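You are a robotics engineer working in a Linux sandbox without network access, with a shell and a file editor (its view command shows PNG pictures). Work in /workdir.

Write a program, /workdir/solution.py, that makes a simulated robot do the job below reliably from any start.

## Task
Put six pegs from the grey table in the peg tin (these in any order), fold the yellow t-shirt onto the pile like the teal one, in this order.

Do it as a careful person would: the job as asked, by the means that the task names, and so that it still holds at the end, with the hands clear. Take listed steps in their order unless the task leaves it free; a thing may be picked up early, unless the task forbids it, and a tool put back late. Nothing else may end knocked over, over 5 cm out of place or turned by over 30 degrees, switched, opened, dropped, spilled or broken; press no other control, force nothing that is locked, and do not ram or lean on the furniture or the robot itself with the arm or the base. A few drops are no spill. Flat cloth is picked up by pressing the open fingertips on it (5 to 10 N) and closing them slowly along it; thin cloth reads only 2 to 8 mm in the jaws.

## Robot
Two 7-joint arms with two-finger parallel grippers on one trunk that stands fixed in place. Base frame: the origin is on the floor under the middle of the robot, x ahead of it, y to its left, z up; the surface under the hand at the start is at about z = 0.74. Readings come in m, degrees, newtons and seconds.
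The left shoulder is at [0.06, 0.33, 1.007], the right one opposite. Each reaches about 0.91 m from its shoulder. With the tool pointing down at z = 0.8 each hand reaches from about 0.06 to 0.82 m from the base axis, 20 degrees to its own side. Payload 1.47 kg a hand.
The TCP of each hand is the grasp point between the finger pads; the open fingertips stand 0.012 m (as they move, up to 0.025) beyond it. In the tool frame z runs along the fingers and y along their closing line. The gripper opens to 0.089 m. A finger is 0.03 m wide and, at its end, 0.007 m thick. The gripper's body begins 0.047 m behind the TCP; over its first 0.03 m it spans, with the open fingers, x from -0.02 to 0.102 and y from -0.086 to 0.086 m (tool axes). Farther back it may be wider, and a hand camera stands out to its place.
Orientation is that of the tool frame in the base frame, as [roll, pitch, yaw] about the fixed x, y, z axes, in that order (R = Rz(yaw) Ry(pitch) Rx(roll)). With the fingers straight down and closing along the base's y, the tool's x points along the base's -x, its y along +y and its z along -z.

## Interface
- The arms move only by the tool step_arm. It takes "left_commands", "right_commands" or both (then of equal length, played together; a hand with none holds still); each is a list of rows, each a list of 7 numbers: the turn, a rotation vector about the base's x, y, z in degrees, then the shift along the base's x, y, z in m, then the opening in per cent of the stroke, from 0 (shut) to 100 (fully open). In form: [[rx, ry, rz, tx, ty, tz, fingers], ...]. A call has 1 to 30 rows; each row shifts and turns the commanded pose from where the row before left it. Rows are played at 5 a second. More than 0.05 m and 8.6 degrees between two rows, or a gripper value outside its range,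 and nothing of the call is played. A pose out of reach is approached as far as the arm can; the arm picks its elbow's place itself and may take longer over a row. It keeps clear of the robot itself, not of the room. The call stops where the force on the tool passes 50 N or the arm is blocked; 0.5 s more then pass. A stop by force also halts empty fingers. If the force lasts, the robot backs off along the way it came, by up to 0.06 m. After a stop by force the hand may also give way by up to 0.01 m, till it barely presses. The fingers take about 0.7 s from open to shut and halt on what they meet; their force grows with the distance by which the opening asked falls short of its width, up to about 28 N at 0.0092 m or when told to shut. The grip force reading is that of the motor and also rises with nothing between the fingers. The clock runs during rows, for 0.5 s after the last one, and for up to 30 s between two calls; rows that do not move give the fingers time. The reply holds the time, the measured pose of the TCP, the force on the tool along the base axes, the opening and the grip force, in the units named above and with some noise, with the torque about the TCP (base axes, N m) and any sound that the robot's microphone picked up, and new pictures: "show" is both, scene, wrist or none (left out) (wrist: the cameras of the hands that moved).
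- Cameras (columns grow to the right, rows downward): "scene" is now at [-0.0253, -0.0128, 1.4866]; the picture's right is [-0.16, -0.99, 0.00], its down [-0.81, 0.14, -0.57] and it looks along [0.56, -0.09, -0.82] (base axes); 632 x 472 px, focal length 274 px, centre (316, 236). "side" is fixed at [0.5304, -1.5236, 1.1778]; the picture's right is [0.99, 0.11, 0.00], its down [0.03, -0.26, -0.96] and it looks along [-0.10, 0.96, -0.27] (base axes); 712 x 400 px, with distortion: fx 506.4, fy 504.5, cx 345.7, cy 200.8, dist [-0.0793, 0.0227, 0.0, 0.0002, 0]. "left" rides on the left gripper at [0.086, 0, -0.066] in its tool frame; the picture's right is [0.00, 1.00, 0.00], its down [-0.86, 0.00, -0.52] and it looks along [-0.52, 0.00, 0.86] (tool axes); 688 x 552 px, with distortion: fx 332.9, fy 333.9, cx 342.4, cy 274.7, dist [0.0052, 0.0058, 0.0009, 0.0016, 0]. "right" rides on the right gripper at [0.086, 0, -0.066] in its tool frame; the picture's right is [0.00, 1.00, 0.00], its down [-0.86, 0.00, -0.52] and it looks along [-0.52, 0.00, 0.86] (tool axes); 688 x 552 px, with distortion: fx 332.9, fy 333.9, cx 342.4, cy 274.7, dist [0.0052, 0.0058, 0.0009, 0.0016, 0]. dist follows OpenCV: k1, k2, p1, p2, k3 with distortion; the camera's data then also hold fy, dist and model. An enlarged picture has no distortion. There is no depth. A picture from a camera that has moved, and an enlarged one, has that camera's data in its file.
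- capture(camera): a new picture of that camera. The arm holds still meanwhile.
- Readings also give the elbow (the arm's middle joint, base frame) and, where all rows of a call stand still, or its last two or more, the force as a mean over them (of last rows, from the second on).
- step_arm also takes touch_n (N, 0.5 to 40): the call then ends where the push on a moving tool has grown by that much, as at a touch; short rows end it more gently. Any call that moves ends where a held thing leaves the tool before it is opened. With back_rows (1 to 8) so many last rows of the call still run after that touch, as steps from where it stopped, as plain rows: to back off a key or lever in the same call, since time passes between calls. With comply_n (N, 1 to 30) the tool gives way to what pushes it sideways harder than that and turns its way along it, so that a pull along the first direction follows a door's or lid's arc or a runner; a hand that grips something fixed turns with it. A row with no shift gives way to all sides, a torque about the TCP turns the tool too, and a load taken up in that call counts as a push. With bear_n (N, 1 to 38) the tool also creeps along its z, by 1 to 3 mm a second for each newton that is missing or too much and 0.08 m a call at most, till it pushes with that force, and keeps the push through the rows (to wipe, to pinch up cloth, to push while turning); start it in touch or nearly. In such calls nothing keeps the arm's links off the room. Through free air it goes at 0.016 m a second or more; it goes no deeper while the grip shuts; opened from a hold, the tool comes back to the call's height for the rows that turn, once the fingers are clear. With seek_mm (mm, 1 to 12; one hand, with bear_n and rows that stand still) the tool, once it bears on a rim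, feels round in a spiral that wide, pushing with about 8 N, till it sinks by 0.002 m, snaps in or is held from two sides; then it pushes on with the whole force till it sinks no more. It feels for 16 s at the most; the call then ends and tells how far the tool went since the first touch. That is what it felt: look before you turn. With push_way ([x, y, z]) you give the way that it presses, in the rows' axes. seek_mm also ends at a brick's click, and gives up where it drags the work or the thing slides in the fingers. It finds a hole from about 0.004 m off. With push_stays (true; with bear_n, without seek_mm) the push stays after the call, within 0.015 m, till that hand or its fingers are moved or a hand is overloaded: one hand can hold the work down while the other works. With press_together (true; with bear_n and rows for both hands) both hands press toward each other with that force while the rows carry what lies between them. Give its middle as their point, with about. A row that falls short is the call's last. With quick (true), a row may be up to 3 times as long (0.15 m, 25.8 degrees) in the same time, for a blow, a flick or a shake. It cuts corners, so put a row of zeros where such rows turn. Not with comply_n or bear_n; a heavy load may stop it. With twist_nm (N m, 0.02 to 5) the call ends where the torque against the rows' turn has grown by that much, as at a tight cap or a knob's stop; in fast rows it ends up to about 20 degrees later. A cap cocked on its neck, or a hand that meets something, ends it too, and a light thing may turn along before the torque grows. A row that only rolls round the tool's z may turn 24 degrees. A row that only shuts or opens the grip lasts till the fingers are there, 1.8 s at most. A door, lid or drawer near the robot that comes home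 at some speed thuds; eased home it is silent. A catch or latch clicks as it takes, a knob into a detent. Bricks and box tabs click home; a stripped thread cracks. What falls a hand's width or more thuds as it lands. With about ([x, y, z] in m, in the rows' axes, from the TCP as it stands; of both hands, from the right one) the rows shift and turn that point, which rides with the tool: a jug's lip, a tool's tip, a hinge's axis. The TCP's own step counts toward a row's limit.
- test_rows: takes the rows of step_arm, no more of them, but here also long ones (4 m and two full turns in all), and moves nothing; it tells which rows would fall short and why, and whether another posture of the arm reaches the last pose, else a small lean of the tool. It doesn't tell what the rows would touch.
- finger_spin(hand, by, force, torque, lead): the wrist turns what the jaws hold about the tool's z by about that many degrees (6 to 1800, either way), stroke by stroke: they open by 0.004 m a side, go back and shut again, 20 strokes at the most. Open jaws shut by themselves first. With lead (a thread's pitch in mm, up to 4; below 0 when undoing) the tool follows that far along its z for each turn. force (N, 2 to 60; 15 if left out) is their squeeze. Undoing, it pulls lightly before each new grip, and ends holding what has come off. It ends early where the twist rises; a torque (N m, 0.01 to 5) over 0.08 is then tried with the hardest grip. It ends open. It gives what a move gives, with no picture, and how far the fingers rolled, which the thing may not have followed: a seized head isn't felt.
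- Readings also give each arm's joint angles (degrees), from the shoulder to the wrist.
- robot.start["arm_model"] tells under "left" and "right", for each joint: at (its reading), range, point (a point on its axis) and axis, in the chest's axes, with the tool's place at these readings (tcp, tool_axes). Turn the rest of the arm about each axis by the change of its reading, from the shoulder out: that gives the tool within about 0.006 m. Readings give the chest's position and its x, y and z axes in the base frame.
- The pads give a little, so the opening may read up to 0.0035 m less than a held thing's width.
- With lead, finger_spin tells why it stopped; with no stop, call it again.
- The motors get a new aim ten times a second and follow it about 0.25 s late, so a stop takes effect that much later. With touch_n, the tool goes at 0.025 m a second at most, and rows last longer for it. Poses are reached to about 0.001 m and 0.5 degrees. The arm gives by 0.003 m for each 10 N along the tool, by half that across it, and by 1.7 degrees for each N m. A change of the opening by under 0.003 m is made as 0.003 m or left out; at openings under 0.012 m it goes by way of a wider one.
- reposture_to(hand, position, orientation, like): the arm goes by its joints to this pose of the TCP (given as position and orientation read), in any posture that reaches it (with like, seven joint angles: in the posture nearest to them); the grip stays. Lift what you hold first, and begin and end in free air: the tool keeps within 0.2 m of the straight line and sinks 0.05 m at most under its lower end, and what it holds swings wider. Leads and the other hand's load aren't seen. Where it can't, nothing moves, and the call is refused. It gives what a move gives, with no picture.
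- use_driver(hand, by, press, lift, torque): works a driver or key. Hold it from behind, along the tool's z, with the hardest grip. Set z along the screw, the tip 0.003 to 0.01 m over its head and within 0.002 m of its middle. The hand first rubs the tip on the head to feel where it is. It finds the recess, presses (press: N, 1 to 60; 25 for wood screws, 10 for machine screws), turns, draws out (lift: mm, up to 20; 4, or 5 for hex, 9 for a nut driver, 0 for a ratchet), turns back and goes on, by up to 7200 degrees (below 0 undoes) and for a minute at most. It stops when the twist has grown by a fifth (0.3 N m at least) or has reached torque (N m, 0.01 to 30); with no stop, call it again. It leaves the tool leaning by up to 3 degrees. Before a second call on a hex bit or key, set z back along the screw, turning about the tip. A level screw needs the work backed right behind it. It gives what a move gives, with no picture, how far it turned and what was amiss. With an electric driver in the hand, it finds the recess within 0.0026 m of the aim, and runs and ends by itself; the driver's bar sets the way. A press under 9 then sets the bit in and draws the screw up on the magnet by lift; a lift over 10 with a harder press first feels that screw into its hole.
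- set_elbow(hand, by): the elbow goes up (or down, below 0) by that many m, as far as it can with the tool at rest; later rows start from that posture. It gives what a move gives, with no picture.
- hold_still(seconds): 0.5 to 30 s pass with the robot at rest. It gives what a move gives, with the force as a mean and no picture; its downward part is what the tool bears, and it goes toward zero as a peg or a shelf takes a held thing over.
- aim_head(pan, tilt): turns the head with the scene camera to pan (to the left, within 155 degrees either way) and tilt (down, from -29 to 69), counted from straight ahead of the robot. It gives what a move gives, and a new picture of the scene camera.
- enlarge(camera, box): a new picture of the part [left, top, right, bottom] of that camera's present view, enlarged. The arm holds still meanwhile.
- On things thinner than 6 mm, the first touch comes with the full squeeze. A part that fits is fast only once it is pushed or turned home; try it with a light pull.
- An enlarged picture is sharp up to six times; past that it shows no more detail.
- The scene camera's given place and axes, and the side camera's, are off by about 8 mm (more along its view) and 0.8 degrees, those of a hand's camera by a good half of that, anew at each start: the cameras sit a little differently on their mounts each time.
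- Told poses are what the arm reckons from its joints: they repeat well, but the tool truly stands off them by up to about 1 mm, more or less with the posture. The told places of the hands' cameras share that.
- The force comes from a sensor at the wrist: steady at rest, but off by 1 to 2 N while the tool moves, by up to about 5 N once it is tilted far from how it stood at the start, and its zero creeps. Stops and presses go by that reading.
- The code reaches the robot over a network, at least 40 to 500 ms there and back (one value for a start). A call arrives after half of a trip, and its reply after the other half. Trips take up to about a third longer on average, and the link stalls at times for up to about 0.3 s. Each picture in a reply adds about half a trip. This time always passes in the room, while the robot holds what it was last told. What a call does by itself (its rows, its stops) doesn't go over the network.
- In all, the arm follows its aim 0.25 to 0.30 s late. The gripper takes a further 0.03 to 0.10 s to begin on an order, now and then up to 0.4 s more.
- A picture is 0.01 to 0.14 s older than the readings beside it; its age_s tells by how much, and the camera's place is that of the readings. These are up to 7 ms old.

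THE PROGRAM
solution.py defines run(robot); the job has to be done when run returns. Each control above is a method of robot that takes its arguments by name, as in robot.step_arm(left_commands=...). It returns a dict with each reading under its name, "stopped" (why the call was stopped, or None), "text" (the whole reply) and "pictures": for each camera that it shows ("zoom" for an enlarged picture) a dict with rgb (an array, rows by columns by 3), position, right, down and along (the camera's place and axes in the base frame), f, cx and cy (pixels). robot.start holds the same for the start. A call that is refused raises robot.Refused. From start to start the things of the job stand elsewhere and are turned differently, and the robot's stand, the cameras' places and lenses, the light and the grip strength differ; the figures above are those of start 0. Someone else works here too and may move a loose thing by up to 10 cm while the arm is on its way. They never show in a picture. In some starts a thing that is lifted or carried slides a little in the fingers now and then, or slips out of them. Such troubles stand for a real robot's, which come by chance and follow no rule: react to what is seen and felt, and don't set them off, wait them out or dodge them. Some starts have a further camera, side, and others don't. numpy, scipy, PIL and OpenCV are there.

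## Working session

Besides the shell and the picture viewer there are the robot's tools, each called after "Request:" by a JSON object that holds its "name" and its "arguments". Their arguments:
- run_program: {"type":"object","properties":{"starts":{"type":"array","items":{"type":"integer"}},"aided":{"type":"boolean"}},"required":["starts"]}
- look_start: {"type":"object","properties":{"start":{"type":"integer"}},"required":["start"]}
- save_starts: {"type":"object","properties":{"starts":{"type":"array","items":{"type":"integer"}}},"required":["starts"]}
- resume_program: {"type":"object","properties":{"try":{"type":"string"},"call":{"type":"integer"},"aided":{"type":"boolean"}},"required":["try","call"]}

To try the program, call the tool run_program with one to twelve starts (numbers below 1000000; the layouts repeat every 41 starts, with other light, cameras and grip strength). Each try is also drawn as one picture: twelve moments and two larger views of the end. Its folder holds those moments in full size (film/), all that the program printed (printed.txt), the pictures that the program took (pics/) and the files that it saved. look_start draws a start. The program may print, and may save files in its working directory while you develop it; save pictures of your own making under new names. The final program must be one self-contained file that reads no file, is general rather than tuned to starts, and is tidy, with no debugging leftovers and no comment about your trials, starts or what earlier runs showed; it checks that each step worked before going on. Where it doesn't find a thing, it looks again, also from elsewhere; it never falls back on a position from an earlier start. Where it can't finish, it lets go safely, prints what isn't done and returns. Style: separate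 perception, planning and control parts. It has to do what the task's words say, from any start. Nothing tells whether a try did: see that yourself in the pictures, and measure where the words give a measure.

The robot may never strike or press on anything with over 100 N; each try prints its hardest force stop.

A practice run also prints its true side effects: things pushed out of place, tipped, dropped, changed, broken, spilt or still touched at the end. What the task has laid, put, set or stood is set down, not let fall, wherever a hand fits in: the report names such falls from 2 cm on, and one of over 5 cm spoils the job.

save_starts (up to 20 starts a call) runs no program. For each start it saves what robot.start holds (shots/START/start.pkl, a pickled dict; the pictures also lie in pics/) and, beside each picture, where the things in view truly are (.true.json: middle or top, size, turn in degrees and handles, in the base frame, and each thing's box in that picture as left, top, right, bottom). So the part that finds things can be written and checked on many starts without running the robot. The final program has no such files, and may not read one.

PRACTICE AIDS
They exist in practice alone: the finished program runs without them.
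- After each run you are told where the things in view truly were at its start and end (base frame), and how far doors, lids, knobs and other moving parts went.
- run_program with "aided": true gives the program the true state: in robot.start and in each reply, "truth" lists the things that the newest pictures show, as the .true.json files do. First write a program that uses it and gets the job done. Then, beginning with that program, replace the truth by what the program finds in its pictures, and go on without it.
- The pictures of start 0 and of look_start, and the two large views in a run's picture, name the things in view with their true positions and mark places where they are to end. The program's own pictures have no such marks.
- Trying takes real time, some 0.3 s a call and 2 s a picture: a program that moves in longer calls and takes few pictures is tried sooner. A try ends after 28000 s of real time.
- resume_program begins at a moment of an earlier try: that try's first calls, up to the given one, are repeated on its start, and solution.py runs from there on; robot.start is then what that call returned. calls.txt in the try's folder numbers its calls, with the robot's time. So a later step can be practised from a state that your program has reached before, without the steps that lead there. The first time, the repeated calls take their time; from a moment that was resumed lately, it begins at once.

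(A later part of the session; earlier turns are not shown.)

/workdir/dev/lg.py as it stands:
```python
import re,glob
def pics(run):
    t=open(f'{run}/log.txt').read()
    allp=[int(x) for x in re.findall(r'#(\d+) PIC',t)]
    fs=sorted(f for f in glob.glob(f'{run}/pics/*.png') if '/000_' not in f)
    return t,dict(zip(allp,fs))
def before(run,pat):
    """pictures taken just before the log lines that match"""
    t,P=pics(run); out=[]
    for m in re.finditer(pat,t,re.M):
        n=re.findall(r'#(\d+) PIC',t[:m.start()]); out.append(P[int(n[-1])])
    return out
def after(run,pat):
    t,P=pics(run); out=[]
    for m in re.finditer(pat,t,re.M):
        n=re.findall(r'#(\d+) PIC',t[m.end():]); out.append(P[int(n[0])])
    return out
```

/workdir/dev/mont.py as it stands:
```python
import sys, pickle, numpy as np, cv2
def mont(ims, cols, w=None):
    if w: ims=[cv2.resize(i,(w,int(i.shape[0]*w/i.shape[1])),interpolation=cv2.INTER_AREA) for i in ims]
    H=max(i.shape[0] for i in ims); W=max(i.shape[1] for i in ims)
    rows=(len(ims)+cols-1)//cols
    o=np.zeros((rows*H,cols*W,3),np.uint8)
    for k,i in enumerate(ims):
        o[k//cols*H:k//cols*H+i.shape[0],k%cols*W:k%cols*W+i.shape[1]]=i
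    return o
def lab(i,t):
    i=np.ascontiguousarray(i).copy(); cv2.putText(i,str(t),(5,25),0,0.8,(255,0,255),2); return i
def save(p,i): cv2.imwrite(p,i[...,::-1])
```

```bash
cd /workdir/dev; export OMP_NUM_THREADS=1; cat ev.py; for d in ../runs/027_*; do echo $d $(cat $d/printed.txt | head -3); done; python3 ev.py 027 e 4
```

```text
"""ev.py run which starts... : plan views of strip (s), first packet (p), last packet (e) with the true teal outline"""
import sys,re,json,glob
for f in sorted(glob.glob('/workdir/dev/parts/[01]*.py')): exec(open(f).read())
from cam import load
from lg import pics
from mont import *
pre,which,cols=sys.argv[1],sys.argv[2],int(sys.argv[3]); ims=[]
S=sys.argv[4:] or [r.split('start')[1] for r in sorted(glob.glob(f'/workdir/runs/{pre}_start*'))]
num=r'(-?[\d.]+)'
def box(txt):
    m=re.search(rf'[BF]\({num},{num} a{num}(?: {num}x{num})?',txt); g=[float(x or 0) for x in m.groups()]
    return Box(np.array(g[:2]),*g[2:])
for s in S:
    run=f'/workdir/runs/{pre}_start{s}'; t,P=pics(run)
    mounts=[np.array(eval(l.split('-> ')[-1])) for l in t.split('\n') if l.startswith('calibrate') and not l.endswith('None')]
    M=dict(zip(('right','left'),mounts))
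    for w in which:
        pat={'s':'^strip_frame.*-> F.*$','h':'^shirt_by_side.*-> F.*$'}.get(w,'^find_packet.*-> B.*$')
        ms=list(re.finditer(pat,t,re.M))
        if not ms: continue
        m=ms[0 if w=='p' else -1]; b=box(m[0].split('->')[1])
        pm=list(re.finditer(r'#(\d+) PIC.*',t[:m.start()]))[-1]; f=P[int(pm[1])]
        v=View(load(f),M.get(f.split('_')[-1][:-4],np.zeros(6)))
        if w in 'sh':
            win=Box(b.at(0.22),b.angle,0.5,0.3 if w=='s' else 0.56); pl=Plan(v,win,0.006,0.0014); im=pl.rgb.copy(); lines=[Box(b.at(0.2225),b.angle,0.445,0.189)]
        else:
            lines=[]
            for n in ('teal','blue'):
                q=re.search(n+rf' t-shirt \[{num}, {num}, \S+ {num}',pm[0])
                if q: lines.append(Box(np.array([float(q[1]),float(q[2])]),float(q[3])+90,0.229,0.189))
            win=replace(lines[0] if lines else b,length=0.3,width=0.28); pl=Plan(v,win,0.058,0.001); im=pl.rgb.copy()
            sj=re.search(r'SHIRT (.*)',t[pm.end():m.end()])
            if sj and lines:
                j=json.loads(sj[1]); L=lines[0].local
                ye=pl.xy[brightest_patch(pl,is_yellow(pl),0.02)]; lo,hi=np.percentile(L(ye),[0.1,99.9],axis=0)
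                mm=lambda a:np.round(1000*np.array(a)).astype(int).tolist()
                print(s,w,'over near,far,right,left',mm([-lo[0]-.1145,hi[0]-.1145,-lo[1]-.0945,hi[1]-.0945]),'corners',mm(L(np.array(j['corners'])[:,:2])),'neck',mm(L(j['neck'][:2])),'top',j['top_z'],'blue',mm(L(lines[-1].origin)),round(lines[-1].angle-lines[0].angle))
        for l,c in zip(lines,((0,255,255),(60,60,255))):
            pts=(win.local(l.corners)+win.size/2)/pl.cell
            cv2.polylines(im,[np.int32(pts[:,::-1].round())],True,c,1)
        im=np.ascontiguousarray(im[::-1,::-1]); cv2.putText(im,f'{s}{w}',(3,14),0,0.5,(255,0,255),1); ims.append(im)
save('/workdir/dev/m0.png',mont(ims,cols))
../runs/027_start287
../runs/027_start288
../runs/027_start289
../runs/027_start290
../runs/027_start292
../runs/027_start294
../runs/027_start296
../runs/027_start297
../runs/027_start298
../runs/027_start301
../runs/027_start307
../runs/027_start310
```

View /workdir/dev/m0.png

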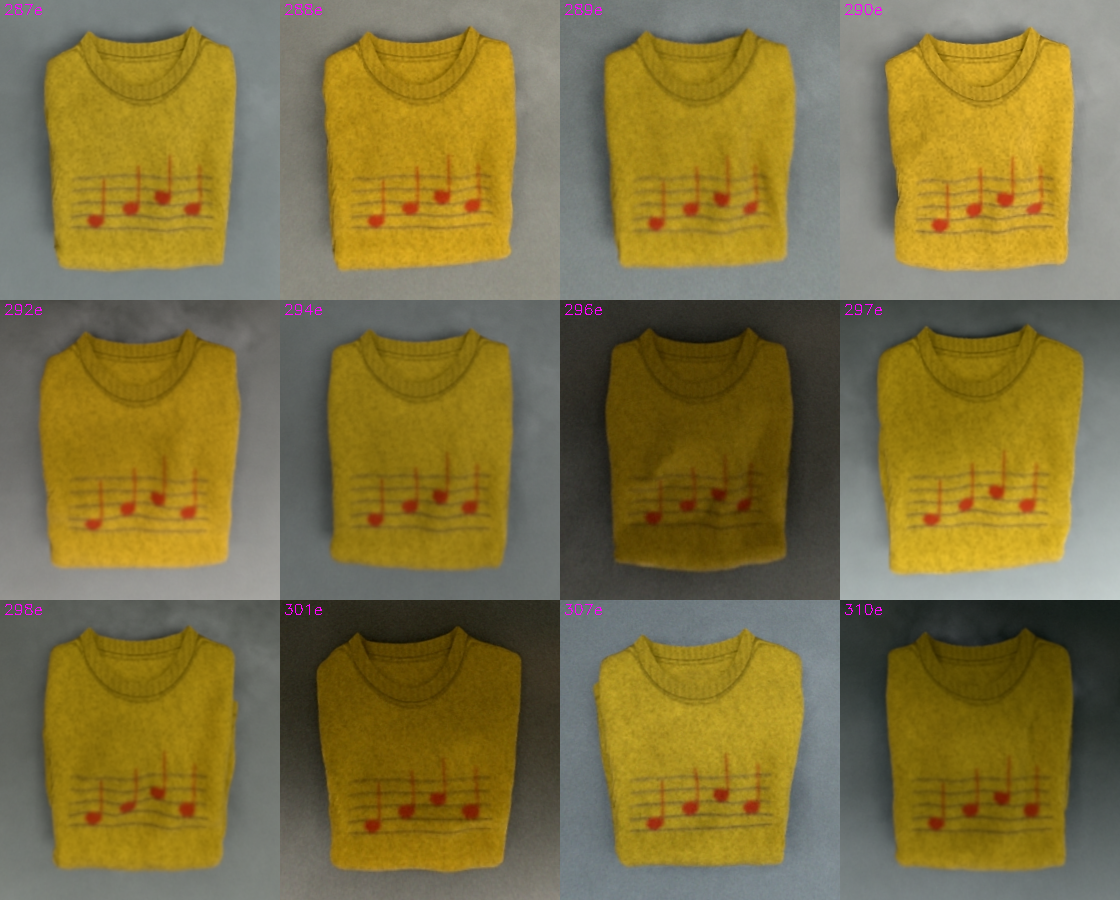

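```bash
cd /workdir/dev; export OMP_NUM_THREADS=1; ls ../runs/027_start290 ../runs/027_start290/film | head -40; cat lg.py | head -30; for s in 287 288 289 290 292 294 296 297 298 301 307 310; do echo $s $(grep '^find_packet' ../runs/027_start$s/log.txt | tail -1 | sed 's/.*->//') $(grep -c '^push' ../runs/027_start$s/log.txt) $(grep -c '^fold_side' ../runs/027_start$s/log.txt) $(grep '^overhang' ../runs/027_start$s/log.txt | sed 's/.*->//' | tr '\n' ' ') $(grep -c '^grasp.*False' ../runs/027_start$s/log.txt) $(grep -c 'REFUSED' ../runs/027_start$s/log.txt); done
```

```text
../runs/027_start290:
calls.txt
film
film.png
log.txt
pics
printed.txt
solution.py

../runs/027_start290/film:
00_0s.png
01_19s.png
02_46s.png
03_66s.png
04_88s.png
05_110s.png
06_147s.png
07_184s.png
08_226s.png
09_289s.png
10_364s.png
11_426s.png
import re,glob
def pics(run):
    t=open(f'{run}/log.txt').read()
    allp=[int(x) for x in re.findall(r'#(\d+) PIC',t)]
    fs=sorted(f for f in glob.glob(f'{run}/pics/*.png') if '/000_' not in f)
    return t,dict(zip(allp,fs))
def before(run,pat):
    """pictures taken just before the log lines that match"""
    t,P=pics(run); out=[]
    for m in re.finditer(pat,t,re.M):
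        n=re.findall(r'#(\d+) PIC',t[:m.start()]); out.append(P[int(n[-1])])
    return out
def after(run,pat):
    t,P=pics(run); out=[]
    for m in re.finditer(pat,t,re.M):
        n=re.findall(r'#(\d+) PIC',t[m.end():]); out.append(P[int(n[0])])
    return out
287 B(0.694,-0.456 a2.0 0.233x0.186) 6 2 -0.003079 -0.01128 0 0
288 B(0.658,-0.346 a-1.6 0.232x0.188) 3 2 -0.004913 0.0004526 0 0
289 B(0.689,-0.297 a6.0 0.229x0.186) 2 2 -0.008987 -0.0119 0 0
290 B(0.619,-0.405 a12.4 0.233x0.182) 2 2 -0.00298 -0.007029 0 0
292 B(0.577,-0.388 a-0.2 0.229x0.195) 2 2 0.004293 0.001942 0 0
294 B(0.653,-0.483 a-10.4 0.233x0.181) 6 2 -0.004368 -0.01177 0 0
296 B(0.625,-0.412 a-6.5 0.235x0.184) 4 2 -0.003314 -0.007794 0 0
297 B(0.648,-0.390 a-1.4 0.240x0.201) 2 2 -0.006119 -0.002364 1 0
298 B(0.577,-0.336 a-8.6 0.236x0.188) 2 2 -0.007943 -0.01006 0 0
301 B(0.691,-0.399 a-1.4 0.236x0.201) 4 2 0.004409 -0.007824 0 0
307 B(0.786,-0.351 a-17.0 0.227x0.202) 6 2 -0.005509 -0.01248 0 0
310 B(0.730,-0.458 a2.5 0.232x0.183) 5 2 -0.003621 -0.01244 0 0
```

View /workdir/runs/027_start296/film.png

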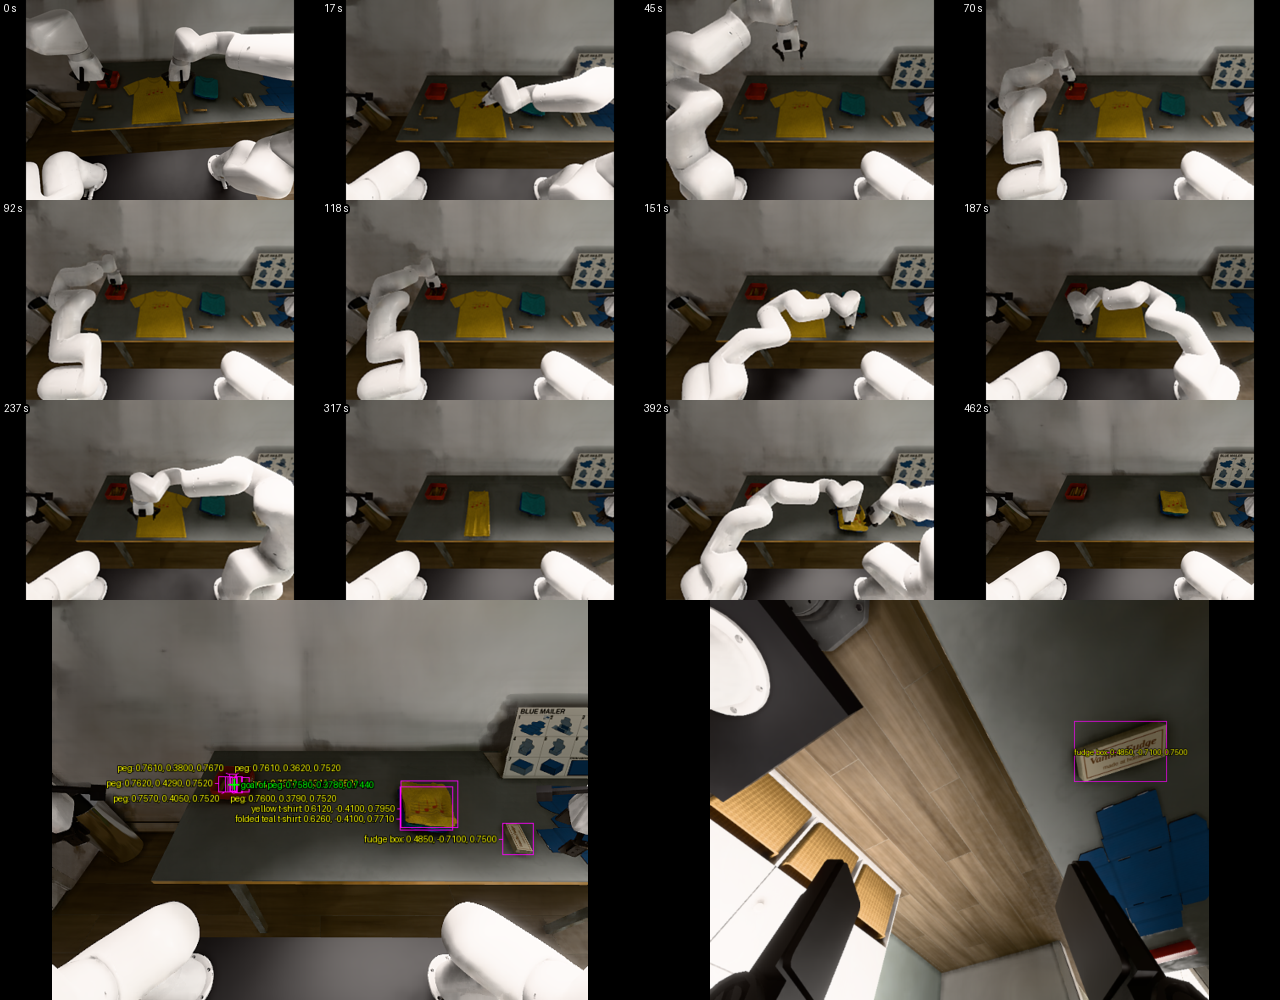

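Request:
{"name": "run_program", "arguments": {"starts": [302,305,306,311,312,314,315,316,317,318,319,320], "aided": true}}

```text
start 302: the program ran to its end; ended at 455 s after 260 calls; force stops 0; side effects: none; picture: runs/028_start302/film.png
truly, at the start (base frame, m): peg middle [0.546, 0.586, 0.748], turned -66.0 degrees; peg tin top [0.696, 0.529, 0.744], turned -55.0 degrees; peg middle [0.525, -0.151, 0.748], turned -3.0 degrees; peg middle [0.496, -0.482, 0.748], turned 80.0 degrees; peg middle [0.542, 0.316, 0.748], turned 170.0 degrees; peg middle [0.488, 0.397, 0.748], turned -51.0 degrees; peg middle [0.504, -0.343, 0.748], turned -109.0 degrees; yellow t-shirt middle [0.626, 0.095, 0.742], its own corners (two of the hem, then the upper outer ends) [[0.394, 0.262, 0.742], [0.395, -0.071, 0.742], [0.741, -0.157, 0.743], [0.741, 0.348, 0.743]], the middle of its top edge [0.829, 0.095, 0.742], 100% lying open; folded teal t-shirt middle [0.694, -0.32, 0.771], turned -60.0 degrees; folded blue t-shirt middle [0.7, -0.316, 0.75], turned -63.0 degrees; peg tin middle [0.696, 0.529, 0.765], turned -55.0 degrees
truly, at the end (base frame, m): peg middle [0.685, 0.573, 0.752], turned -162.0 degrees; peg tin top [0.696, 0.529, 0.744], turned -55.0 degrees; peg middle [0.714, 0.474, 0.752], turned 22.0 degrees; peg middle [0.7, 0.531, 0.752], turned -162.0 degrees; peg middle [0.693, 0.546, 0.752], turned 19.0 degrees; peg middle [0.706, 0.511, 0.752], turned -162.0 degrees; peg middle [0.7, 0.531, 0.767], turned -163.0 degrees; yellow t-shirt middle [0.673, -0.327, 0.795], its own corners (two of the hem, then the upper outer ends) [[0.726, -0.257, 0.787], [0.775, -0.325, 0.792], [0.723, -0.274, 0.796], [0.726, -0.321, 0.79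]], the middle of its top edge [0.779, -0.275, 0.783], 29% lying open; fudge box middle [0.535, -0.61, 0.75], turned -8.0 degrees; blue mailer left inner wall middle [0.53, -0.743, 0.741], turned to 0.0 degrees (shut 90.0, open 0.0); blue mailer left front ear middle [0.445, -0.826, 0.741], turned to -0.0 degrees (shut 90.0, open 0.0); blue mailer left wall top middle [0.53, -0.778, 0.741], turned to 0.0 degrees (shut 90.0, open 0.0)
truly, parts that move: blue mailer left inner wall turns from 90 (shut) to 0 (open) degrees: 0 at the start, 0 to 0 on the way, 0 at the end; blue mailer left front ear turns from 90 (shut) to 0 (open) degrees: -0 at the start, -0 to -0 on the way, -0 at the end; blue mailer left wall top turns from 90 (shut) to 0 (open) degrees: 0 at the start, 0 to 0 on the way, 0 at the end; blue mailer left outer wall turns from 90 (shut) to 0 (open) degrees: -0 at the start, -0 to -0 on the way, -0 at the end; blue mailer left back ear turns from 90 (shut) to 0 (open) degrees: 0 at the start, 0 to 0 on the way, 0 at the end; blue mailer left lid wing turns from 90 (shut) to 0 (open) degrees: 0 at the start, 0 to 0 on the way, 0 at the end

start 305: the program ran to its end; ended at 486 s after 263 calls; force stops 0; side effects: none; picture: runs/028_start305/film.png
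truly, at the start (base frame, m): peg middle [0.295, 0.455, 0.748], turned 19.0 degrees; peg tin top [0.767, 0.456, 0.744], turned 117.0 degrees; peg middle [0.589, -0.55, 0.748], turned -173.0 degrees; peg middle [0.568, 0.393, 0.748], turned -11.0 degrees; peg middle [0.557, 0.543, 0.748], turned -163.0 degrees; peg middle [0.357, -0.29, 0.748], turned 73.0 degrees; peg middle [0.469, -0.535, 0.748], turned 159.0 degrees; yellow t-shirt middle [0.476, 0.045, 0.742], its own corners (two of the hem, then the upper outer ends) [[0.244, 0.212, 0.742], [0.245, -0.121, 0.742], [0.591, -0.207, 0.743], [0.591, 0.298, 0.743]], the middle of its top edge [0.679, 0.045, 0.742], 100% lying open; folded teal t-shirt middle [0.537, -0.354, 0.771], turned -101.0 degrees; folded blue t-shirt middle [0.547, -0.356, 0.75], turned -104.0 degrees
truly, at the end (base frame, m): peg middle [0.759, 0.505, 0.752], turned 9.0 degrees; peg tin top [0.767, 0.456, 0.744], turned 117.0 degrees; peg middle [0.777, 0.403, 0.752], turned 10.0 degrees; peg middle [0.772, 0.445, 0.752], turned -170.0 degrees; peg middle [0.763, 0.488, 0.752], turned -170.0 degrees; peg middle [0.772, 0.423, 0.752], turned 9.0 degrees; peg middle [0.765, 0.469, 0.752], turned 15.0 degrees; yellow t-shirt middle [0.514, -0.35, 0.794], its own corners (two of the hem, then the upper outer ends) [[0.605, -0.326, 0.791], [0.571, -0.405, 0.786], [0.599, -0.329, 0.798], [0.549, -0.414, 0.798]], the middle of its top edge [0.638, -0.373, 0.782], 30% lying open; fudge box middle [0.385, -0.66, 0.75], turned -8.0 degrees; blue mailer left inner wall middle [0.38, -0.793, 0.741], turned to 0.0 degrees (shut 90.0, open 0.0); folded teal t-shirt middle [0.523, -0.353, 0.771], turned -102.0 degrees; blue mailer left wall top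 middle [0.38, -0.828, 0.741], turned to 0.0 degrees (shut 90.0, open 0.0); folded blue t-shirt middle [0.531, -0.359, 0.75], turned -103.0 degrees; blue mailer left outer wall middle [0.38, -0.864, 0.741], turned to -0.0 degrees (shut 90.0, open 0.0); blue mailer left front ear middle [0.295, -0.876, 0.741], turned to -0.0 degrees (shut 90.0, open 0.0)
truly, parts that move: blue mailer left inner wall turns from 90 (shut) to 0 (open) degrees: 0 at the start, 0 to 0 on the way, 0 at the end; blue mailer left wall top turns from 90 (shut) to 0 (open) degrees: 0 at the start, 0 to 0 on the way, 0 at the end; blue mailer left outer wall turns from 90 (shut) to 0 (open) degrees: -0 at the start, -0 to -0 on the way, -0 at the end; blue mailer left front ear turns from 90 (shut) to 0 (open) degrees: -0 at the start, -0 to -0 on the way, -0 at the end; blue mailer left back ear turns from 90 (shut) to 0 (open) degrees: 0 at the start, 0 to 0 on the way, 0 at the end; blue mailer left lid wing turns from 90 (shut) to 0 (open) degrees: 0 at the start, 0 to 0 on the way, 0 at the end

start 306: the program ran to its end; ended at 542 s after 265 calls; force stops 0; side effects: none; picture: runs/028_start306/film.png
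truly, at the start (base frame, m): peg middle [0.339, 0.309, 0.748], turned 43.0 degrees; peg tin top [0.761, 0.483, 0.744], turned -40.0 degrees; peg middle [0.361, -0.236, 0.748], turned 92.0 degrees; peg middle [0.508, 0.512, 0.748], turned 119.0 degrees; peg middle [0.479, -0.566, 0.748], turned 159.0 degrees; peg middle [0.382, -0.385, 0.748], turned -96.0 degrees; peg middle [0.388, 0.538, 0.748], turned -155.0 degrees; yellow t-shirt middle [0.476, 0.045, 0.742], its own corners (two of the hem, then the upper outer ends) [[0.244, 0.212, 0.742], [0.245, -0.121, 0.742], [0.591, -0.207, 0.743], [0.591, 0.298, 0.743]], the middle of its top edge [0.679, 0.045, 0.742], 100% lying open; folded teal t-shirt middle [0.547, -0.381, 0.771], turned -105.0 degrees; folded blue t-shirt middle [0.557, -0.38, 0.75], turned -108.0 degrees; peg tin middle [0.761, 0.483, 0.765], turned -40.0 degrees
truly, at the end (base frame, m): peg middle [0.758, 0.522, 0.752], turned -168.0 degrees; peg tin top [0.761, 0.483, 0.744], turned -40.0 degrees; peg middle [0.772, 0.436, 0.752], turned 14.0 degrees; peg middle [0.774, 0.455, 0.752], turned -167.0 degrees; peg middle [0.771, 0.506, 0.752], turned 8.0 degrees; peg middle [0.767, 0.471, 0.752], turned -167.0 degrees; peg middle [0.763, 0.488, 0.752], turned -168.0 degrees; yellow t-shirt middle [0.534, -0.376, 0.794], its own corners (two of the hem, then the upper outer ends) [[0.629, -0.366, 0.791], [0.602, -0.441, 0.785], [0.595, -0.361, 0.799], [0.561, -0.434, 0.791]], the middle of its top edge [0.645, -0.421, 0.783], 29% lying open; fudge box middle [0.385, -0.66, 0.75], turned -8.0 degrees; blue mailer left inner wall middle [0.38, -0.793, 0.741], turned to 0.0 degrees (shut 90.0, open 0.0); folded teal t-shirt middle [0.549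, -0.378, 0.771], turned -109.0 degrees; blue mailer left wall top middle [0.38, -0.828, 0.741], turned to 0.0 degrees (shut 90.0, open 0.0); folded blue t-shirt middle [0.554, -0.38, 0.75], turned -110.0 degrees; blue mailer left outer wall middle [0.38, -0.864, 0.741], turned to -0.0 degrees (shut 90.0, open 0.0); blue mailer left front ear middle [0.295, -0.876, 0.741], turned to -0.0 degrees (shut 90.0, open 0.0)
truly, parts that move: blue mailer left inner wall turns from 90 (shut) to 0 (open) degrees: 0 at the start, 0 to 0 on the way, 0 at the end; blue mailer left wall top turns from 90 (shut) to 0 (open) degrees: 0 at the start, 0 to 0 on the way, 0 at the end; blue mailer left outer wall turns from 90 (shut) to 0 (open) degrees: -0 at the start, -0 to -0 on the way, -0 at the end; blue mailer left front ear turns from 90 (shut) to 0 (open) degrees: -0 at the start, -0 to -0 on the way, -0 at the end; blue mailer left back ear turns from 90 (shut) to 0 (open) degrees: 0 at the start, 0 to 0 on the way, 0 at the end; blue mailer left lid wing turns from 90 (shut) to 0 (open) degrees: 0 at the start, 0 to 0 on the way, 0 at the end

start 311: the program ran to its end; ended at 430 s after 235 calls; force stops 0; side effects: none; picture: runs/028_start311/film.png
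truly, at the start (base frame, m): peg middle [0.412, -0.155, 0.748], turned -16.0 degrees; peg tin top [0.743, 0.474, 0.744], turned -107.0 degrees; peg middle [0.408, 0.508, 0.748], turned 177.0 degrees; peg middle [0.385, 0.421, 0.748], turned 123.0 degrees; peg middle [0.328, -0.279, 0.748], turned -91.0 degrees; peg middle [0.591, 0.337, 0.748], turned 5.0 degrees; peg middle [0.392, -0.533, 0.748], turned -165.0 degrees; yellow t-shirt middle [0.476, 0.045, 0.742], its own corners (two of the hem, then the upper outer ends) [[0.245, 0.212, 0.742], [0.245, -0.121, 0.742], [0.591, -0.207, 0.743], [0.591, 0.297, 0.743]], the middle of its top edge [0.679, 0.045, 0.742], 100% lying open; folded teal t-shirt middle [0.619, -0.346, 0.771], turned -84.0 degrees; folded blue t-shirt middle [0.63, -0.338, 0.75], turned -87.0 degrees; peg tin middle [0.743, 0.474, 0.765], turned -107.0 degrees
truly, at the end (base frame, m): peg middle [0.735, 0.528, 0.752], turned -169.0 degrees; peg tin top [0.743, 0.474, 0.744], turned -107.0 degrees; peg middle [0.753, 0.441, 0.752], turned -165.0 degrees; peg middle [0.744, 0.472, 0.752], turned 13.0 degrees; peg middle [0.739, 0.505, 0.752], turned 12.0 degrees; peg middle [0.747, 0.455, 0.752], turned 15.0 degrees; peg middle [0.743, 0.489, 0.752], turned -168.0 degrees; yellow t-shirt middle [0.604, -0.345, 0.793], its own corners (two of the hem, then the upper outer ends) [[0.685, -0.29, 0.788], [0.693, -0.4, 0.786], [0.673, -0.31, 0.794], [0.657, -0.391, 0.798]], the middle of its top edge [0.724, -0.333, 0.782], 30% lying open; fudge box middle [0.385, -0.66, 0.75], turned -8.0 degrees; blue mailer left inner wall middle [0.38, -0.793, 0.741], turned to 0.0 degrees (shut 90.0, open 0.0); blue mailer left wall top middle [0.38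, -0.828, 0.741], turned to 0.0 degrees (shut 90.0, open 0.0); blue mailer left outer wall middle [0.38, -0.864, 0.741], turned to -0.0 degrees (shut 90.0, open 0.0); blue mailer left front ear middle [0.294, -0.876, 0.741], turned to -0.0 degrees (shut 90.0, open 0.0)
truly, parts that move: blue mailer left inner wall turns from 90 (shut) to 0 (open) degrees: 0 at the start, 0 to 0 on the way, 0 at the end; blue mailer left wall top turns from 90 (shut) to 0 (open) degrees: 0 at the start, 0 to 0 on the way, 0 at the end; blue mailer left outer wall turns from 90 (shut) to 0 (open) degrees: -0 at the start, -0 to -0 on the way, -0 at the end; blue mailer left front ear turns from 90 (shut) to 0 (open) degrees: -0 at the start, -0 to -0 on the way, -0 at the end; blue mailer left back ear turns from 90 (shut) to 0 (open) degrees: 0 at the start, 0 to 0 on the way, 0 at the end; blue mailer left lid wing turns from 90 (shut) to 0 (open) degrees: 0 at the start, 0 to 0 on the way, 0 at the end

start 312: the program ran to its end; ended at 485 s after 248 calls; force stops 0; side effects: none; picture: runs/028_start312/film.png
truly, at the start (base frame, m): peg middle [0.344, -0.403, 0.748], turned 107.0 degrees; peg tin top [0.655, 0.359, 0.744], turned 131.0 degrees; peg middle [0.331, 0.332, 0.748], turned -108.0 degrees; peg middle [0.433, -0.433, 0.748], turned -25.0 degrees; peg middle [0.356, 0.466, 0.748], turned -6.0 degrees; peg middle [0.419, -0.633, 0.748], turned 173.0 degrees; peg middle [0.48, 0.254, 0.748], turned -84.0 degrees; yellow t-shirt middle [0.553, -0.052, 0.742], its own corners (two of the hem, then the upper outer ends) [[0.323, 0.117, 0.742], [0.32, -0.216, 0.742], [0.665, -0.305, 0.743], [0.67, 0.199, 0.743]], the middle of its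 top edge [0.756, -0.054, 0.742], 100% lying open; peg tin middle [0.655, 0.359, 0.765], turned 131.0 degrees; folded teal t-shirt middle [0.649, -0.462, 0.771], turned -81.0 degrees
truly, at the end (base frame, m): peg middle [0.656, 0.405, 0.752], turned -178.0 degrees; peg tin top [0.655, 0.359, 0.744], turned 131.0 degrees; peg middle [0.66, 0.311, 0.752], turned 2.0 degrees; peg middle [0.654, 0.362, 0.752], turned 3.0 degrees; peg middle [0.675, 0.38, 0.752], turned -175.0 degrees; peg middle [0.657, 0.343, 0.752], turned 3.0 degrees; peg middle [0.661, 0.353, 0.764], turned -177.0 degrees; yellow t-shirt middle [0.629, -0.464, 0.794], its own corners (two of the hem, then the upper outer ends) [[0.706, -0.408, 0.792], [0.724, -0.517, 0.785], [0.694, -0.424, 0.803], [0.681, -0.486, 0.786]], the middle of its top edge [0.749, -0.447, 0.783], 30% lying open; fudge box middle [0.435, -0.76, 0.75], turned -8.0 degrees; folded teal t-shirt middle [0.637, -0.464, 0.771], turned -83.0 degrees
truly, parts that move: blue mailer left inner wall turns from 90 (shut) to 0 (open) degrees: 0 at the start, 0 to 0 on the way, 0 at the end; blue mailer left lid wing turns from 90 (shut) to 0 (open) degrees: 0 at the start, 0 to 0 on the way, 0 at the end

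start 314: the program ran to its end; ended at 528 s after 265 calls; force stops 0; side effects: none; picture: runs/028_start314/film.png
truly, at the start (base frame, m): peg middle [0.567, 0.171, 0.748], turned 163.0 degrees; peg tin top [0.68, 0.338, 0.744], turned 3.0 degrees; peg middle [0.527, 0.353, 0.748], turned 74.0 degrees; peg middle [0.469, -0.651, 0.748], turned -158.0 degrees; peg middle [0.55, -0.295, 0.748], turned 11.0 degrees; peg middle [0.429, 0.407, 0.748], turned 127.0 degrees; peg middle [0.475, -0.499, 0.748], turned 82.0 degrees; yellow t-shirt middle [0.626, -0.055, 0.742], its own corners (two of the hem, then the upper outer ends) [[0.394, 0.112, 0.742], [0.395, -0.221, 0.742], [0.741, -0.307, 0.743], [0.741, 0.198, 0.743]], the middle of its top edge [0.829, -0.055, 0.742], 100% lying open; peg tin middle [0.68, 0.338, 0.765], turned 3.0 degrees
truly, at the end (base frame, m): peg middle [0.677, 0.39, 0.752], turned 4.0 degrees; peg tin top [0.68, 0.338, 0.744], turned 3.0 degrees; peg middle [0.686, 0.276, 0.752], turned -179.0 degrees; peg middle [0.684, 0.344, 0.752], turned -179.0 degrees; peg middle [0.679, 0.367, 0.752], turned 3.0 degrees; peg middle [0.683, 0.303, 0.752], turned -179.0 degrees; peg middle [0.683, 0.321, 0.752], turned -178.0 degrees; yellow t-shirt middle [0.672, -0.476, 0.795], its own corners (two of the hem, then the upper outer ends) [[0.737, -0.422, 0.785], [0.769, -0.504, 0.786], [0.723, -0.435, 0.798], [0.724, -0.494, 0.786]], the middle of its top edge [0.794, -0.458, 0.783], 29% lying open; fudge box middle [0.535, -0.76, 0.75], turned -8.0 degrees
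truly, parts that move: blue mailer left inner wall turns from 90 (shut) to 0 (open) degrees: 0 at the start, 0 to 0 on the way, 0 at the end; blue mailer left wall top turns from 90 (shut) to 0 (open) degrees: 0 at the start, 0 to 0 on the way, 0 at the end; blue mailer left outer wall turns from 90 (shut) to 0 (open) degrees: -0 at the start, -0 to -0 on the way, -0 at the end; blue mailer left front ear turns from 90 (shut) to 0 (open) degrees: -0 at the start, -0 to -0 on the way, -0 at the end; blue mailer left back ear turns from 90 (shut) to 0 (open) degrees: 0 at the start, 0 to 0 on the way, 0 at the end; blue mailer left lid wing turns from 90 (shut) to 0 (open) degrees: 0 at the start, 0 to 0 on the way, 0 at the end

start 315: the program ran to its end; ended at 478 s after 263 calls; force stops 0; side effects: none; picture: runs/028_start315/film.png
truly, at the start (base frame, m): peg middle [0.393, 0.194, 0.748], turned 3.0 degrees; peg tin top [0.563, 0.319, 0.744], turned 108.0 degrees; peg middle [0.353, -0.589, 0.748], turned -32.0 degrees; peg middle [0.353, -0.454, 0.748], turned 9.0 degrees; peg middle [0.349, -0.693, 0.748], turned 135.0 degrees; peg middle [0.324, 0.291, 0.748], turned 80.0 degrees; peg middle [0.403, 0.303, 0.748], turned 95.0 degrees; yellow t-shirt middle [0.526, -0.105, 0.742], its own corners (two of the hem, then the upper outer ends) [[0.295, 0.062, 0.742], [0.295, -0.271, 0.742], [0.641, -0.357, 0.743], [0.641, 0.148, 0.743]], the middle of its top edge [0.729, -0.105, 0.742], 100% lying open
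truly, at the end (base frame, m): peg middle [0.566, 0.378, 0.752], turned 180.0 degrees; peg tin top [0.563, 0.319, 0.744], turned 108.0 degrees; peg middle [0.561, 0.276, 0.752], turned -1.0 degrees; peg middle [0.563, 0.314, 0.752], turned -1.0 degrees; peg middle [0.563, 0.362, 0.752], turned -1.0 degrees; peg middle [0.561, 0.299, 0.752], turned -1.0 degrees; peg middle [0.564, 0.338, 0.752], turned 180.0 degrees; yellow t-shirt middle [0.542, -0.545, 0.796], its own corners (two of the hem, then the upper outer ends) [[0.585, -0.482, 0.783], [0.634, -0.559, 0.794], [0.584, -0.495, 0.808], [0.598, -0.559, 0.788]], the middle of its top edge [0.654, -0.496, 0.783], 29% lying open; folded teal t-shirt middle [0.557, -0.542, 0.771], turned -66.0 degrees; folded blue t-shirt middle [0.566, -0.54, 0.75], turned -67.0 degrees; fudge box middle [0.435, -0.81, 0.75], turned -8.0 degrees
truly, parts that move: blue mailer left inner wall turns from 90 (shut) to 0 (open) degrees: 0 at the start, 0 to 0 on the way, 0 at the end; blue mailer left wall top turns from 90 (shut) to 0 (open) degrees: 0 at the start, 0 to 0 on the way, 0 at the end; blue mailer left outer wall turns from 90 (shut) to 0 (open) degrees: -0 at the start, -0 to -0 on the way, -0 at the end

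start 316: the program ran to its end; ended at 484 s after 259 calls; force stops 0; side effects: none; picture: runs/028_start316/film.png
truly, at the start (base frame, m): peg middle [0.498, -0.566, 0.748], turned 169.0 degrees; peg tin top [0.748, 0.486, 0.744], turned 166.0 degrees; peg middle [0.563, 0.459, 0.748], turned 37.0 degrees; peg middle [0.378, 0.497, 0.748], turned -145.0 degrees; peg middle [0.426, -0.382, 0.748], turned 100.0 degrees; peg middle [0.3, -0.202, 0.748], turned -52.0 degrees; peg middle [0.386, 0.362, 0.748], turned 71.0 degrees; yellow t-shirt middle [0.476, 0.045, 0.742], its own corners (two of the hem, then the upper outer ends) [[0.244, 0.212, 0.742], [0.245, -0.121, 0.742], [0.591, -0.207, 0.743], [0.591, 0.298, 0.743]], the middle of its top edge [0.679, 0.045, 0.742], 100% lying open; peg tin middle [0.748, 0.486, 0.765], turned 166.0 degrees; folded teal t-shirt middle [0.609, -0.339, 0.771], turned -102.0 degrees; folded blue t-shirt middle [0.618, -0.34, 0.75], turned -105.0 degrees
truly, at the end (base frame, m): peg middle [0.742, 0.517, 0.752], turned -167.0 degrees; peg tin top [0.748, 0.486, 0.744], turned 166.0 degrees; peg middle [0.754, 0.437, 0.752], turned 10.0 degrees; peg middle [0.75, 0.483, 0.752], turned 14.0 degrees; peg middle [0.745, 0.502, 0.752], turned 13.0 degrees; peg middle [0.756, 0.456, 0.752], turned 9.0 degrees; peg middle [0.747, 0.492, 0.764], turned 13.0 degrees; yellow t-shirt middle [0.593, -0.335, 0.795], its own corners (two of the hem, then the upper outer ends) [[0.684, -0.32, 0.797], [0.665, -0.397, 0.786], [0.653, -0.341, 0.792], [0.641, -0.326, 0.809]], the middle of its top edge [0.71, -0.371, 0.783], 29% lying open; fudge box middle [0.385, -0.66, 0.75], turned -8.0 degrees; blue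 mailer left inner wall middle [0.38, -0.793, 0.741], turned to 0.0 degrees (shut 90.0, open 0.0); blue mailer left wall top middle [0.38, -0.828, 0.741], turned to 0.0 degrees (shut 90.0, open 0.0); blue mailer left outer wall middle [0.38, -0.864, 0.741], turned to -0.0 degrees (shut 90.0, open 0.0); blue mailer left front ear middle [0.295, -0.876, 0.741], turned to -0.0 degrees (shut 90.0, open 0.0)
truly, parts that move: blue mailer left inner wall turns from 90 (shut) to 0 (open) degrees: 0 at the start, 0 to 0 on the way, 0 at the end; blue mailer left wall top turns from 90 (shut) to 0 (open) degrees: 0 at the start, 0 to 0 on the way, 0 at the end; blue mailer left outer wall turns from 90 (shut) to 0 (open) degrees: -0 at the start, -0 to -0 on the way, -0 at the end; blue mailer left front ear turns from 90 (shut) to 0 (open) degrees: -0 at the start, -0 to -0 on the way, -0 at the end; blue mailer left back ear turns from 90 (shut) to 0 (open) degrees: 0 at the start, 0 to 0 on the way, 0 at the end; blue mailer left lid wing turns from 90 (shut) to 0 (open) degrees: 0 at the start, 0 to 0 on the way, 0 at the end

start 317: the program ran to its end; ended at 513 s after 284 calls; force stops 0; side effects: none; picture: runs/028_start317/film.png
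truly, at the start (base frame, m): peg middle [0.43, -0.469, 0.748], turned -63.0 degrees; peg tin top [0.851, 0.279, 0.744], turned 124.0 degrees; peg middle [0.435, -0.625, 0.748], turned -45.0 degrees; peg middle [0.555, 0.198, 0.748], turned 0.0 degrees; peg middle [0.578, 0.308, 0.748], turned -172.0 degrees; peg middle [0.462, 0.323, 0.748], turned 39.0 degrees; peg middle [0.675, -0.705, 0.748], turned -13.0 degrees; yellow t-shirt middle [0.626, -0.105, 0.742], its own corners (two of the hem, then the upper outer ends) [[0.395, 0.062, 0.742], [0.395, -0.271, 0.742], [0.741, -0.357, 0.743], [0.741, 0.148, 0.743]], the middle of its top edge [0.829, -0.105, 0.742], 100% lying open; folded teal t-shirt middle [0.679, -0.493, 0.771], turned -87.0 degrees; folded blue t-shirt middle [0.69, -0.488, 0.75], turned -90.0 degrees
truly, at the end (base frame, m): peg middle [0.841, 0.303, 0.752], turned -152.0 degrees; peg tin top [0.851, 0.279, 0.744], turned 124.0 degrees; peg middle [0.849, 0.233, 0.752], turned 1.0 degrees; peg middle [0.855, 0.253, 0.752], turned 10.0 degrees; peg middle [0.857, 0.29, 0.752], turned 21.0 degrees; peg middle [0.853, 0.27, 0.752], turned 14.0 degrees; peg middle [0.852, 0.279, 0.767], turned -3.0 degrees; yellow t-shirt middle [0.664, -0.483, 0.793], its own corners (two of the hem, then the upper outer ends) [[0.746, -0.422, 0.787], [0.749, -0.533, 0.788], [0.716, -0.435, 0.793], [0.719, -0.495, 0.786]], the middle of its top edge [0.787, -0.476, 0.783], 30% lying open
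truly, parts that move: blue mailer left inner wall turns from 90 (shut) to 0 (open) degrees: 0 at the start, 0 to 0 on the way, 0 at the end; blue mailer left outer wall turns from 90 (shut) to 0 (open) degrees: -0 at the start, -0 to -0 on the way, -0 at the end; blue mailer left front ear turns from 90 (shut) to 0 (open) degrees: -0 at the start, -0 to -0 on the way, -0 at the end; blue mailer left back ear turns from 90 (shut) to 0 (open) degrees: 0 at the start, 0 to 0 on the way, 0 at the end; blue mailer left lid wing turns from 90 (shut) to 0 (open) degrees: 0 at the start, 0 to 0 on the way, 0 at the end

start 318: the program ran to its end; ended at 465 s after 230 calls; force stops 0; side effects: none; picture: runs/028_start318/film.png
truly, at the start (base frame, m): peg middle [0.417, 0.361, 0.748], turned -96.0 degrees; peg tin top [0.63, 0.54, 0.744], turned -133.0 degrees; peg middle [0.354, -0.255, 0.748], turned -69.0 degrees; peg middle [0.359, 0.468, 0.748], turned 12.0 degrees; peg middle [0.652, -0.59, 0.748], turned 120.0 degrees; peg middle [0.391, -0.437, 0.748], turned 106.0 degrees; peg middle [0.451, 0.571, 0.748], turned 57.0 degrees; yellow t-shirt middle [0.514, 0.111, 0.742], its own corners (two of the hem, then the upper outer ends) [[0.283, 0.278, 0.742], [0.282, -0.055, 0.742], [0.628, -0.141, 0.743], [0.63, 0.363, 0.743]], the middle of its top edge [0.717, 0.111, 0.742], 100% lying open; folded teal t-shirt middle [0.585, -0.313, 0.771], turned -61.0 degrees; folded blue t-shirt middle [0.591, -0.308, 0.75], turned -63.0 degrees; peg tin middle [0.63, 0.54, 0.765], turned -133.0 degrees
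truly, at the end (base frame, m): peg middle [0.612, 0.586, 0.752], turned 22.0 degrees; peg tin top [0.63, 0.54, 0.744], turned -133.0 degrees; peg middle [0.648, 0.493, 0.752], turned 23.0 degrees; peg middle [0.632, 0.543, 0.752], turned -160.0 degrees; peg middle [0.624, 0.565, 0.752], turned 21.0 degrees; peg middle [0.64, 0.528, 0.752], turned 17.0 degrees; peg middle [0.632, 0.544, 0.767], turned 21.0 degrees; yellow t-shirt middle [0.571, -0.324, 0.797], its own corners (two of the hem, then the upper outer ends) [[0.624, -0.266, 0.785], [0.67, -0.321, 0.785], [0.626, -0.302, 0.797], [0.615, -0.296, 0.798]], the middle of its top edge [0.676, -0.266, 0.79], 28% lying open; fudge box middle [0.435, -0.61, 0.75], turned -8.0 degrees; blue mailer left inner wall middle [0.43, -0.743, 0.741], turned to 0.0 degrees (shut 90.0, open 0.0); blue mailer left wall top middle [0.43, -0.778, 0.741], turned to 0.0 degrees (shut 90.0, open 0.0); blue mailer left front ear middle [0.345, -0.826, 0.741], turned to -0.0 degrees (shut 90.0, open 0.0); blue mailer left outer wall middle [0.43, -0.814, 0.741], turned to -0.0 degrees (shut 90.0, open 0.0); peg tin middle [0.63, 0.54, 0.765], turned -133.0 degrees
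truly, parts that move: blue mailer left inner wall turns from 90 (shut) to 0 (open) degrees: 0 at the start, 0 to 0 on the way, 0 at the end; blue mailer left wall top turns from 90 (shut) to 0 (open) degrees: 0 at the start, 0 to 0 on the way, 0 at the end; blue mailer left front ear turns from 90 (shut) to 0 (open) degrees: -0 at the start, -0 to -0 on the way, -0 at the end; blue mailer left outer wall turns from 90 (shut) to 0 (open) degrees: -0 at the start, -0 to -0 on the way, -0 at the end; blue mailer left back ear turns from 90 (shut) to 0 (open) degrees: 0 at the start, 0 to 0 on the way, 0 at the end; blue mailer left lid wing turns from 90 (shut) to 0 (open) degrees: 0 at the start, 0 to 0 on the way, 0 at the end

start 319: the program ran to its end; ended at 458 s after 250 calls; force stops 0; side effects: none; picture: runs/028_start319/film.png
truly, at the start (base frame, m): peg middle [0.479, -0.581, 0.748], turned 7.0 degrees; peg tin top [0.804, 0.409, 0.744], turned 74.0 degrees; peg middle [0.44, 0.414, 0.748], turned -17.0 degrees; peg middle [0.369, -0.453, 0.748], turned 94.0 degrees; peg middle [0.358, -0.337, 0.748], turned 5.0 degrees; peg middle [0.483, 0.22, 0.748], turned -80.0 degrees; peg middle [0.461, 0.506, 0.748], turned -8.0 degrees; yellow t-shirt middle [0.526, -0.005, 0.742], its own corners (two of the hem, then the upper outer ends) [[0.294, 0.162, 0.742], [0.295, -0.171, 0.742], [0.641, -0.257, 0.743], [0.641, 0.248, 0.743]], the middle of its top edge [0.729, -0.005, 0.742], 100% lying open; folded teal t-shirt middle [0.561, -0.387, 0.771], turned -98.0 degrees; folded blue t-shirt middle [0.571, -0.391, 0.75], turned -101.0 degrees; peg tin middle [0.804, 0.409, 0.765], turned 74.0 degrees
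truly, at the end (base frame, m): peg middle [0.803, 0.44, 0.752], turned 5.0 degrees; peg tin top [0.804, 0.409, 0.744], turned 74.0 degrees; peg middle [0.801, 0.386, 0.752], turned -10.0 degrees; peg middle [0.808, 0.404, 0.752], turned -3.0 degrees; peg middle [0.809, 0.424, 0.752], turned 3.0 degrees; peg middle [0.81, 0.394, 0.764], turned 174.0 degrees; peg middle [0.806, 0.414, 0.764], turned 0.0 degrees; yellow t-shirt middle [0.543, -0.381, 0.794], its own corners (two of the hem, then the upper outer ends) [[0.638, -0.359, 0.792], [0.629, -0.456, 0.788], [0.596, -0.378, 0.793], [0.582, -0.384, 0.802]], the middle of its top edge [0.656, -0.408, 0.783], 29% lying open; fudge box middle [0.435, -0.71, 0.75], turned -8.0 degrees; folded teal t-shirt middle [0.551, -0.383, 0.771], turned -100.0 degrees; folded blue t-shirt middle [0.56, -0.391, 0.75], turned -101.0 degrees; blue mailer left inner wall middle [0.43, -0.843, 0.741], turned to 0.0 degrees (shut 90.0, open 0.0)
truly, parts that move: blue mailer left inner wall turns from 90 (shut) to 0 (open) degrees: 0 at the start, 0 to 0 on the way, 0 at the end; blue mailer left wall top turns from 90 (shut) to 0 (open) degrees: 0 at the start, 0 to 0 on the way, 0 at the end; blue mailer left outer wall turns from 90 (shut) to 0 (open) degrees: -0 at the start, -0 to -0 on the way, -0 at the end; blue mailer left back ear turns from 90 (shut) to 0 (open) degrees: 0 at the start, 0 to 0 on the way, 0 at the end; blue mailer left lid wing turns from 90 (shut) to 0 (open) degrees: 0 at the start, 0 to 0 on the way, 0 at the end; blue mailer left front ear turns from 90 (shut) to 0 (open) degrees: -0 at the start, -0 to -0 on the way, -0 at the end

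start 320: the program ran to its end; ended at 411 s after 234 calls; force stops 0; side effects: none; picture: runs/028_start320/film.png
truly, at the start (base frame, m): peg middle [0.416, -0.224, 0.748], turned -49.0 degrees; peg tin top [0.608, 0.55, 0.744], turned -92.0 degrees; peg middle [0.367, 0.543, 0.748], turned 49.0 degrees; peg middle [0.447, 0.372, 0.748], turned -37.0 degrees; peg middle [0.463, 0.484, 0.748], turned 37.0 degrees; peg middle [0.386, -0.416, 0.748], turned 135.0 degrees; peg middle [0.508, -0.144, 0.748], turned 168.0 degrees; yellow t-shirt middle [0.576, 0.095, 0.742], its own corners (two of the hem, then the upper outer ends) [[0.345, 0.262, 0.742], [0.345, -0.071, 0.742], [0.691, -0.157, 0.743], [0.691, 0.347, 0.743]], the middle of its top edge [0.779, 0.095, 0.742], 100% lying open; peg tin middle [0.608, 0.55, 0.765], turned -92.0 degrees; folded teal t-shirt middle [0.617, -0.339, 0.771], turned -86.0 degrees; folded blue t-shirt middle [0.629, -0.333, 0.75], turned -89.0 degrees
truly, at the end (base frame, m): peg middle [0.597, 0.581, 0.752], turned 22.0 degrees; peg tin top [0.608, 0.55, 0.744], turned -91.0 degrees; peg middle [0.624, 0.508, 0.752], turned 22.0 degrees; peg middle [0.609, 0.552, 0.752], turned 22.0 degrees; peg middle [0.606, 0.568, 0.752], turned -158.0 degrees; peg middle [0.617, 0.535, 0.752], turned 22.0 degrees; peg middle [0.612, 0.554, 0.767], turned -158.0 degrees; yellow t-shirt middle [0.601, -0.338, 0.794], its own corners (two of the hem, then the upper outer ends) [[0.688, -0.278, 0.786], [0.679, -0.369, 0.791], [0.653, -0.337, 0.795], [0.648, -0.326, 0.797]], the middle of its top edge [0.723, -0.346, 0.783], 30% lying open; fudge box middle [0.485, -0.61, 0.75], turned -8.0 degrees; blue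 mailer left inner wall middle [0.48, -0.743, 0.741], turned to 0.0 degrees (shut 90.0, open 0.0); blue mailer left wall top middle [0.48, -0.778, 0.741], turned to 0.0 degrees (shut 90.0, open 0.0); blue mailer left front ear middle [0.394, -0.826, 0.741], turned to -0.0 degrees (shut 90.0, open 0.0); peg tin middle [0.608, 0.55, 0.765], turned -91.0 degrees; blue mailer left outer wall middle [0.48, -0.814, 0.741], turned to -0.0 degrees (shut 90.0, open 0.0)
truly, parts that move: blue mailer left inner wall turns from 90 (shut) to 0 (open) degrees: 0 at the start, 0 to 0 on the way, 0 at the end; blue mailer left wall top turns from 90 (shut) to 0 (open) degrees: 0 at the start, 0 to 0 on the way, 0 at the end; blue mailer left outer wall turns from 90 (shut) to 0 (open) degrees: -0 at the start, -0 to -0 on the way, -0 at the end; blue mailer left front ear turns from 90 (shut) to 0 (open) degrees: -0 at the start, -0 to -0 on the way, -0 at the end; blue mailer left back ear turns from 90 (shut) to 0 (open) degrees: 0 at the start, 0 to 0 on the way, 0 at the end; blue mailer left lid wing turns from 90 (shut) to 0 (open) degrees: 0 at the start, 0 to 0 on the way, 0 at the end
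```

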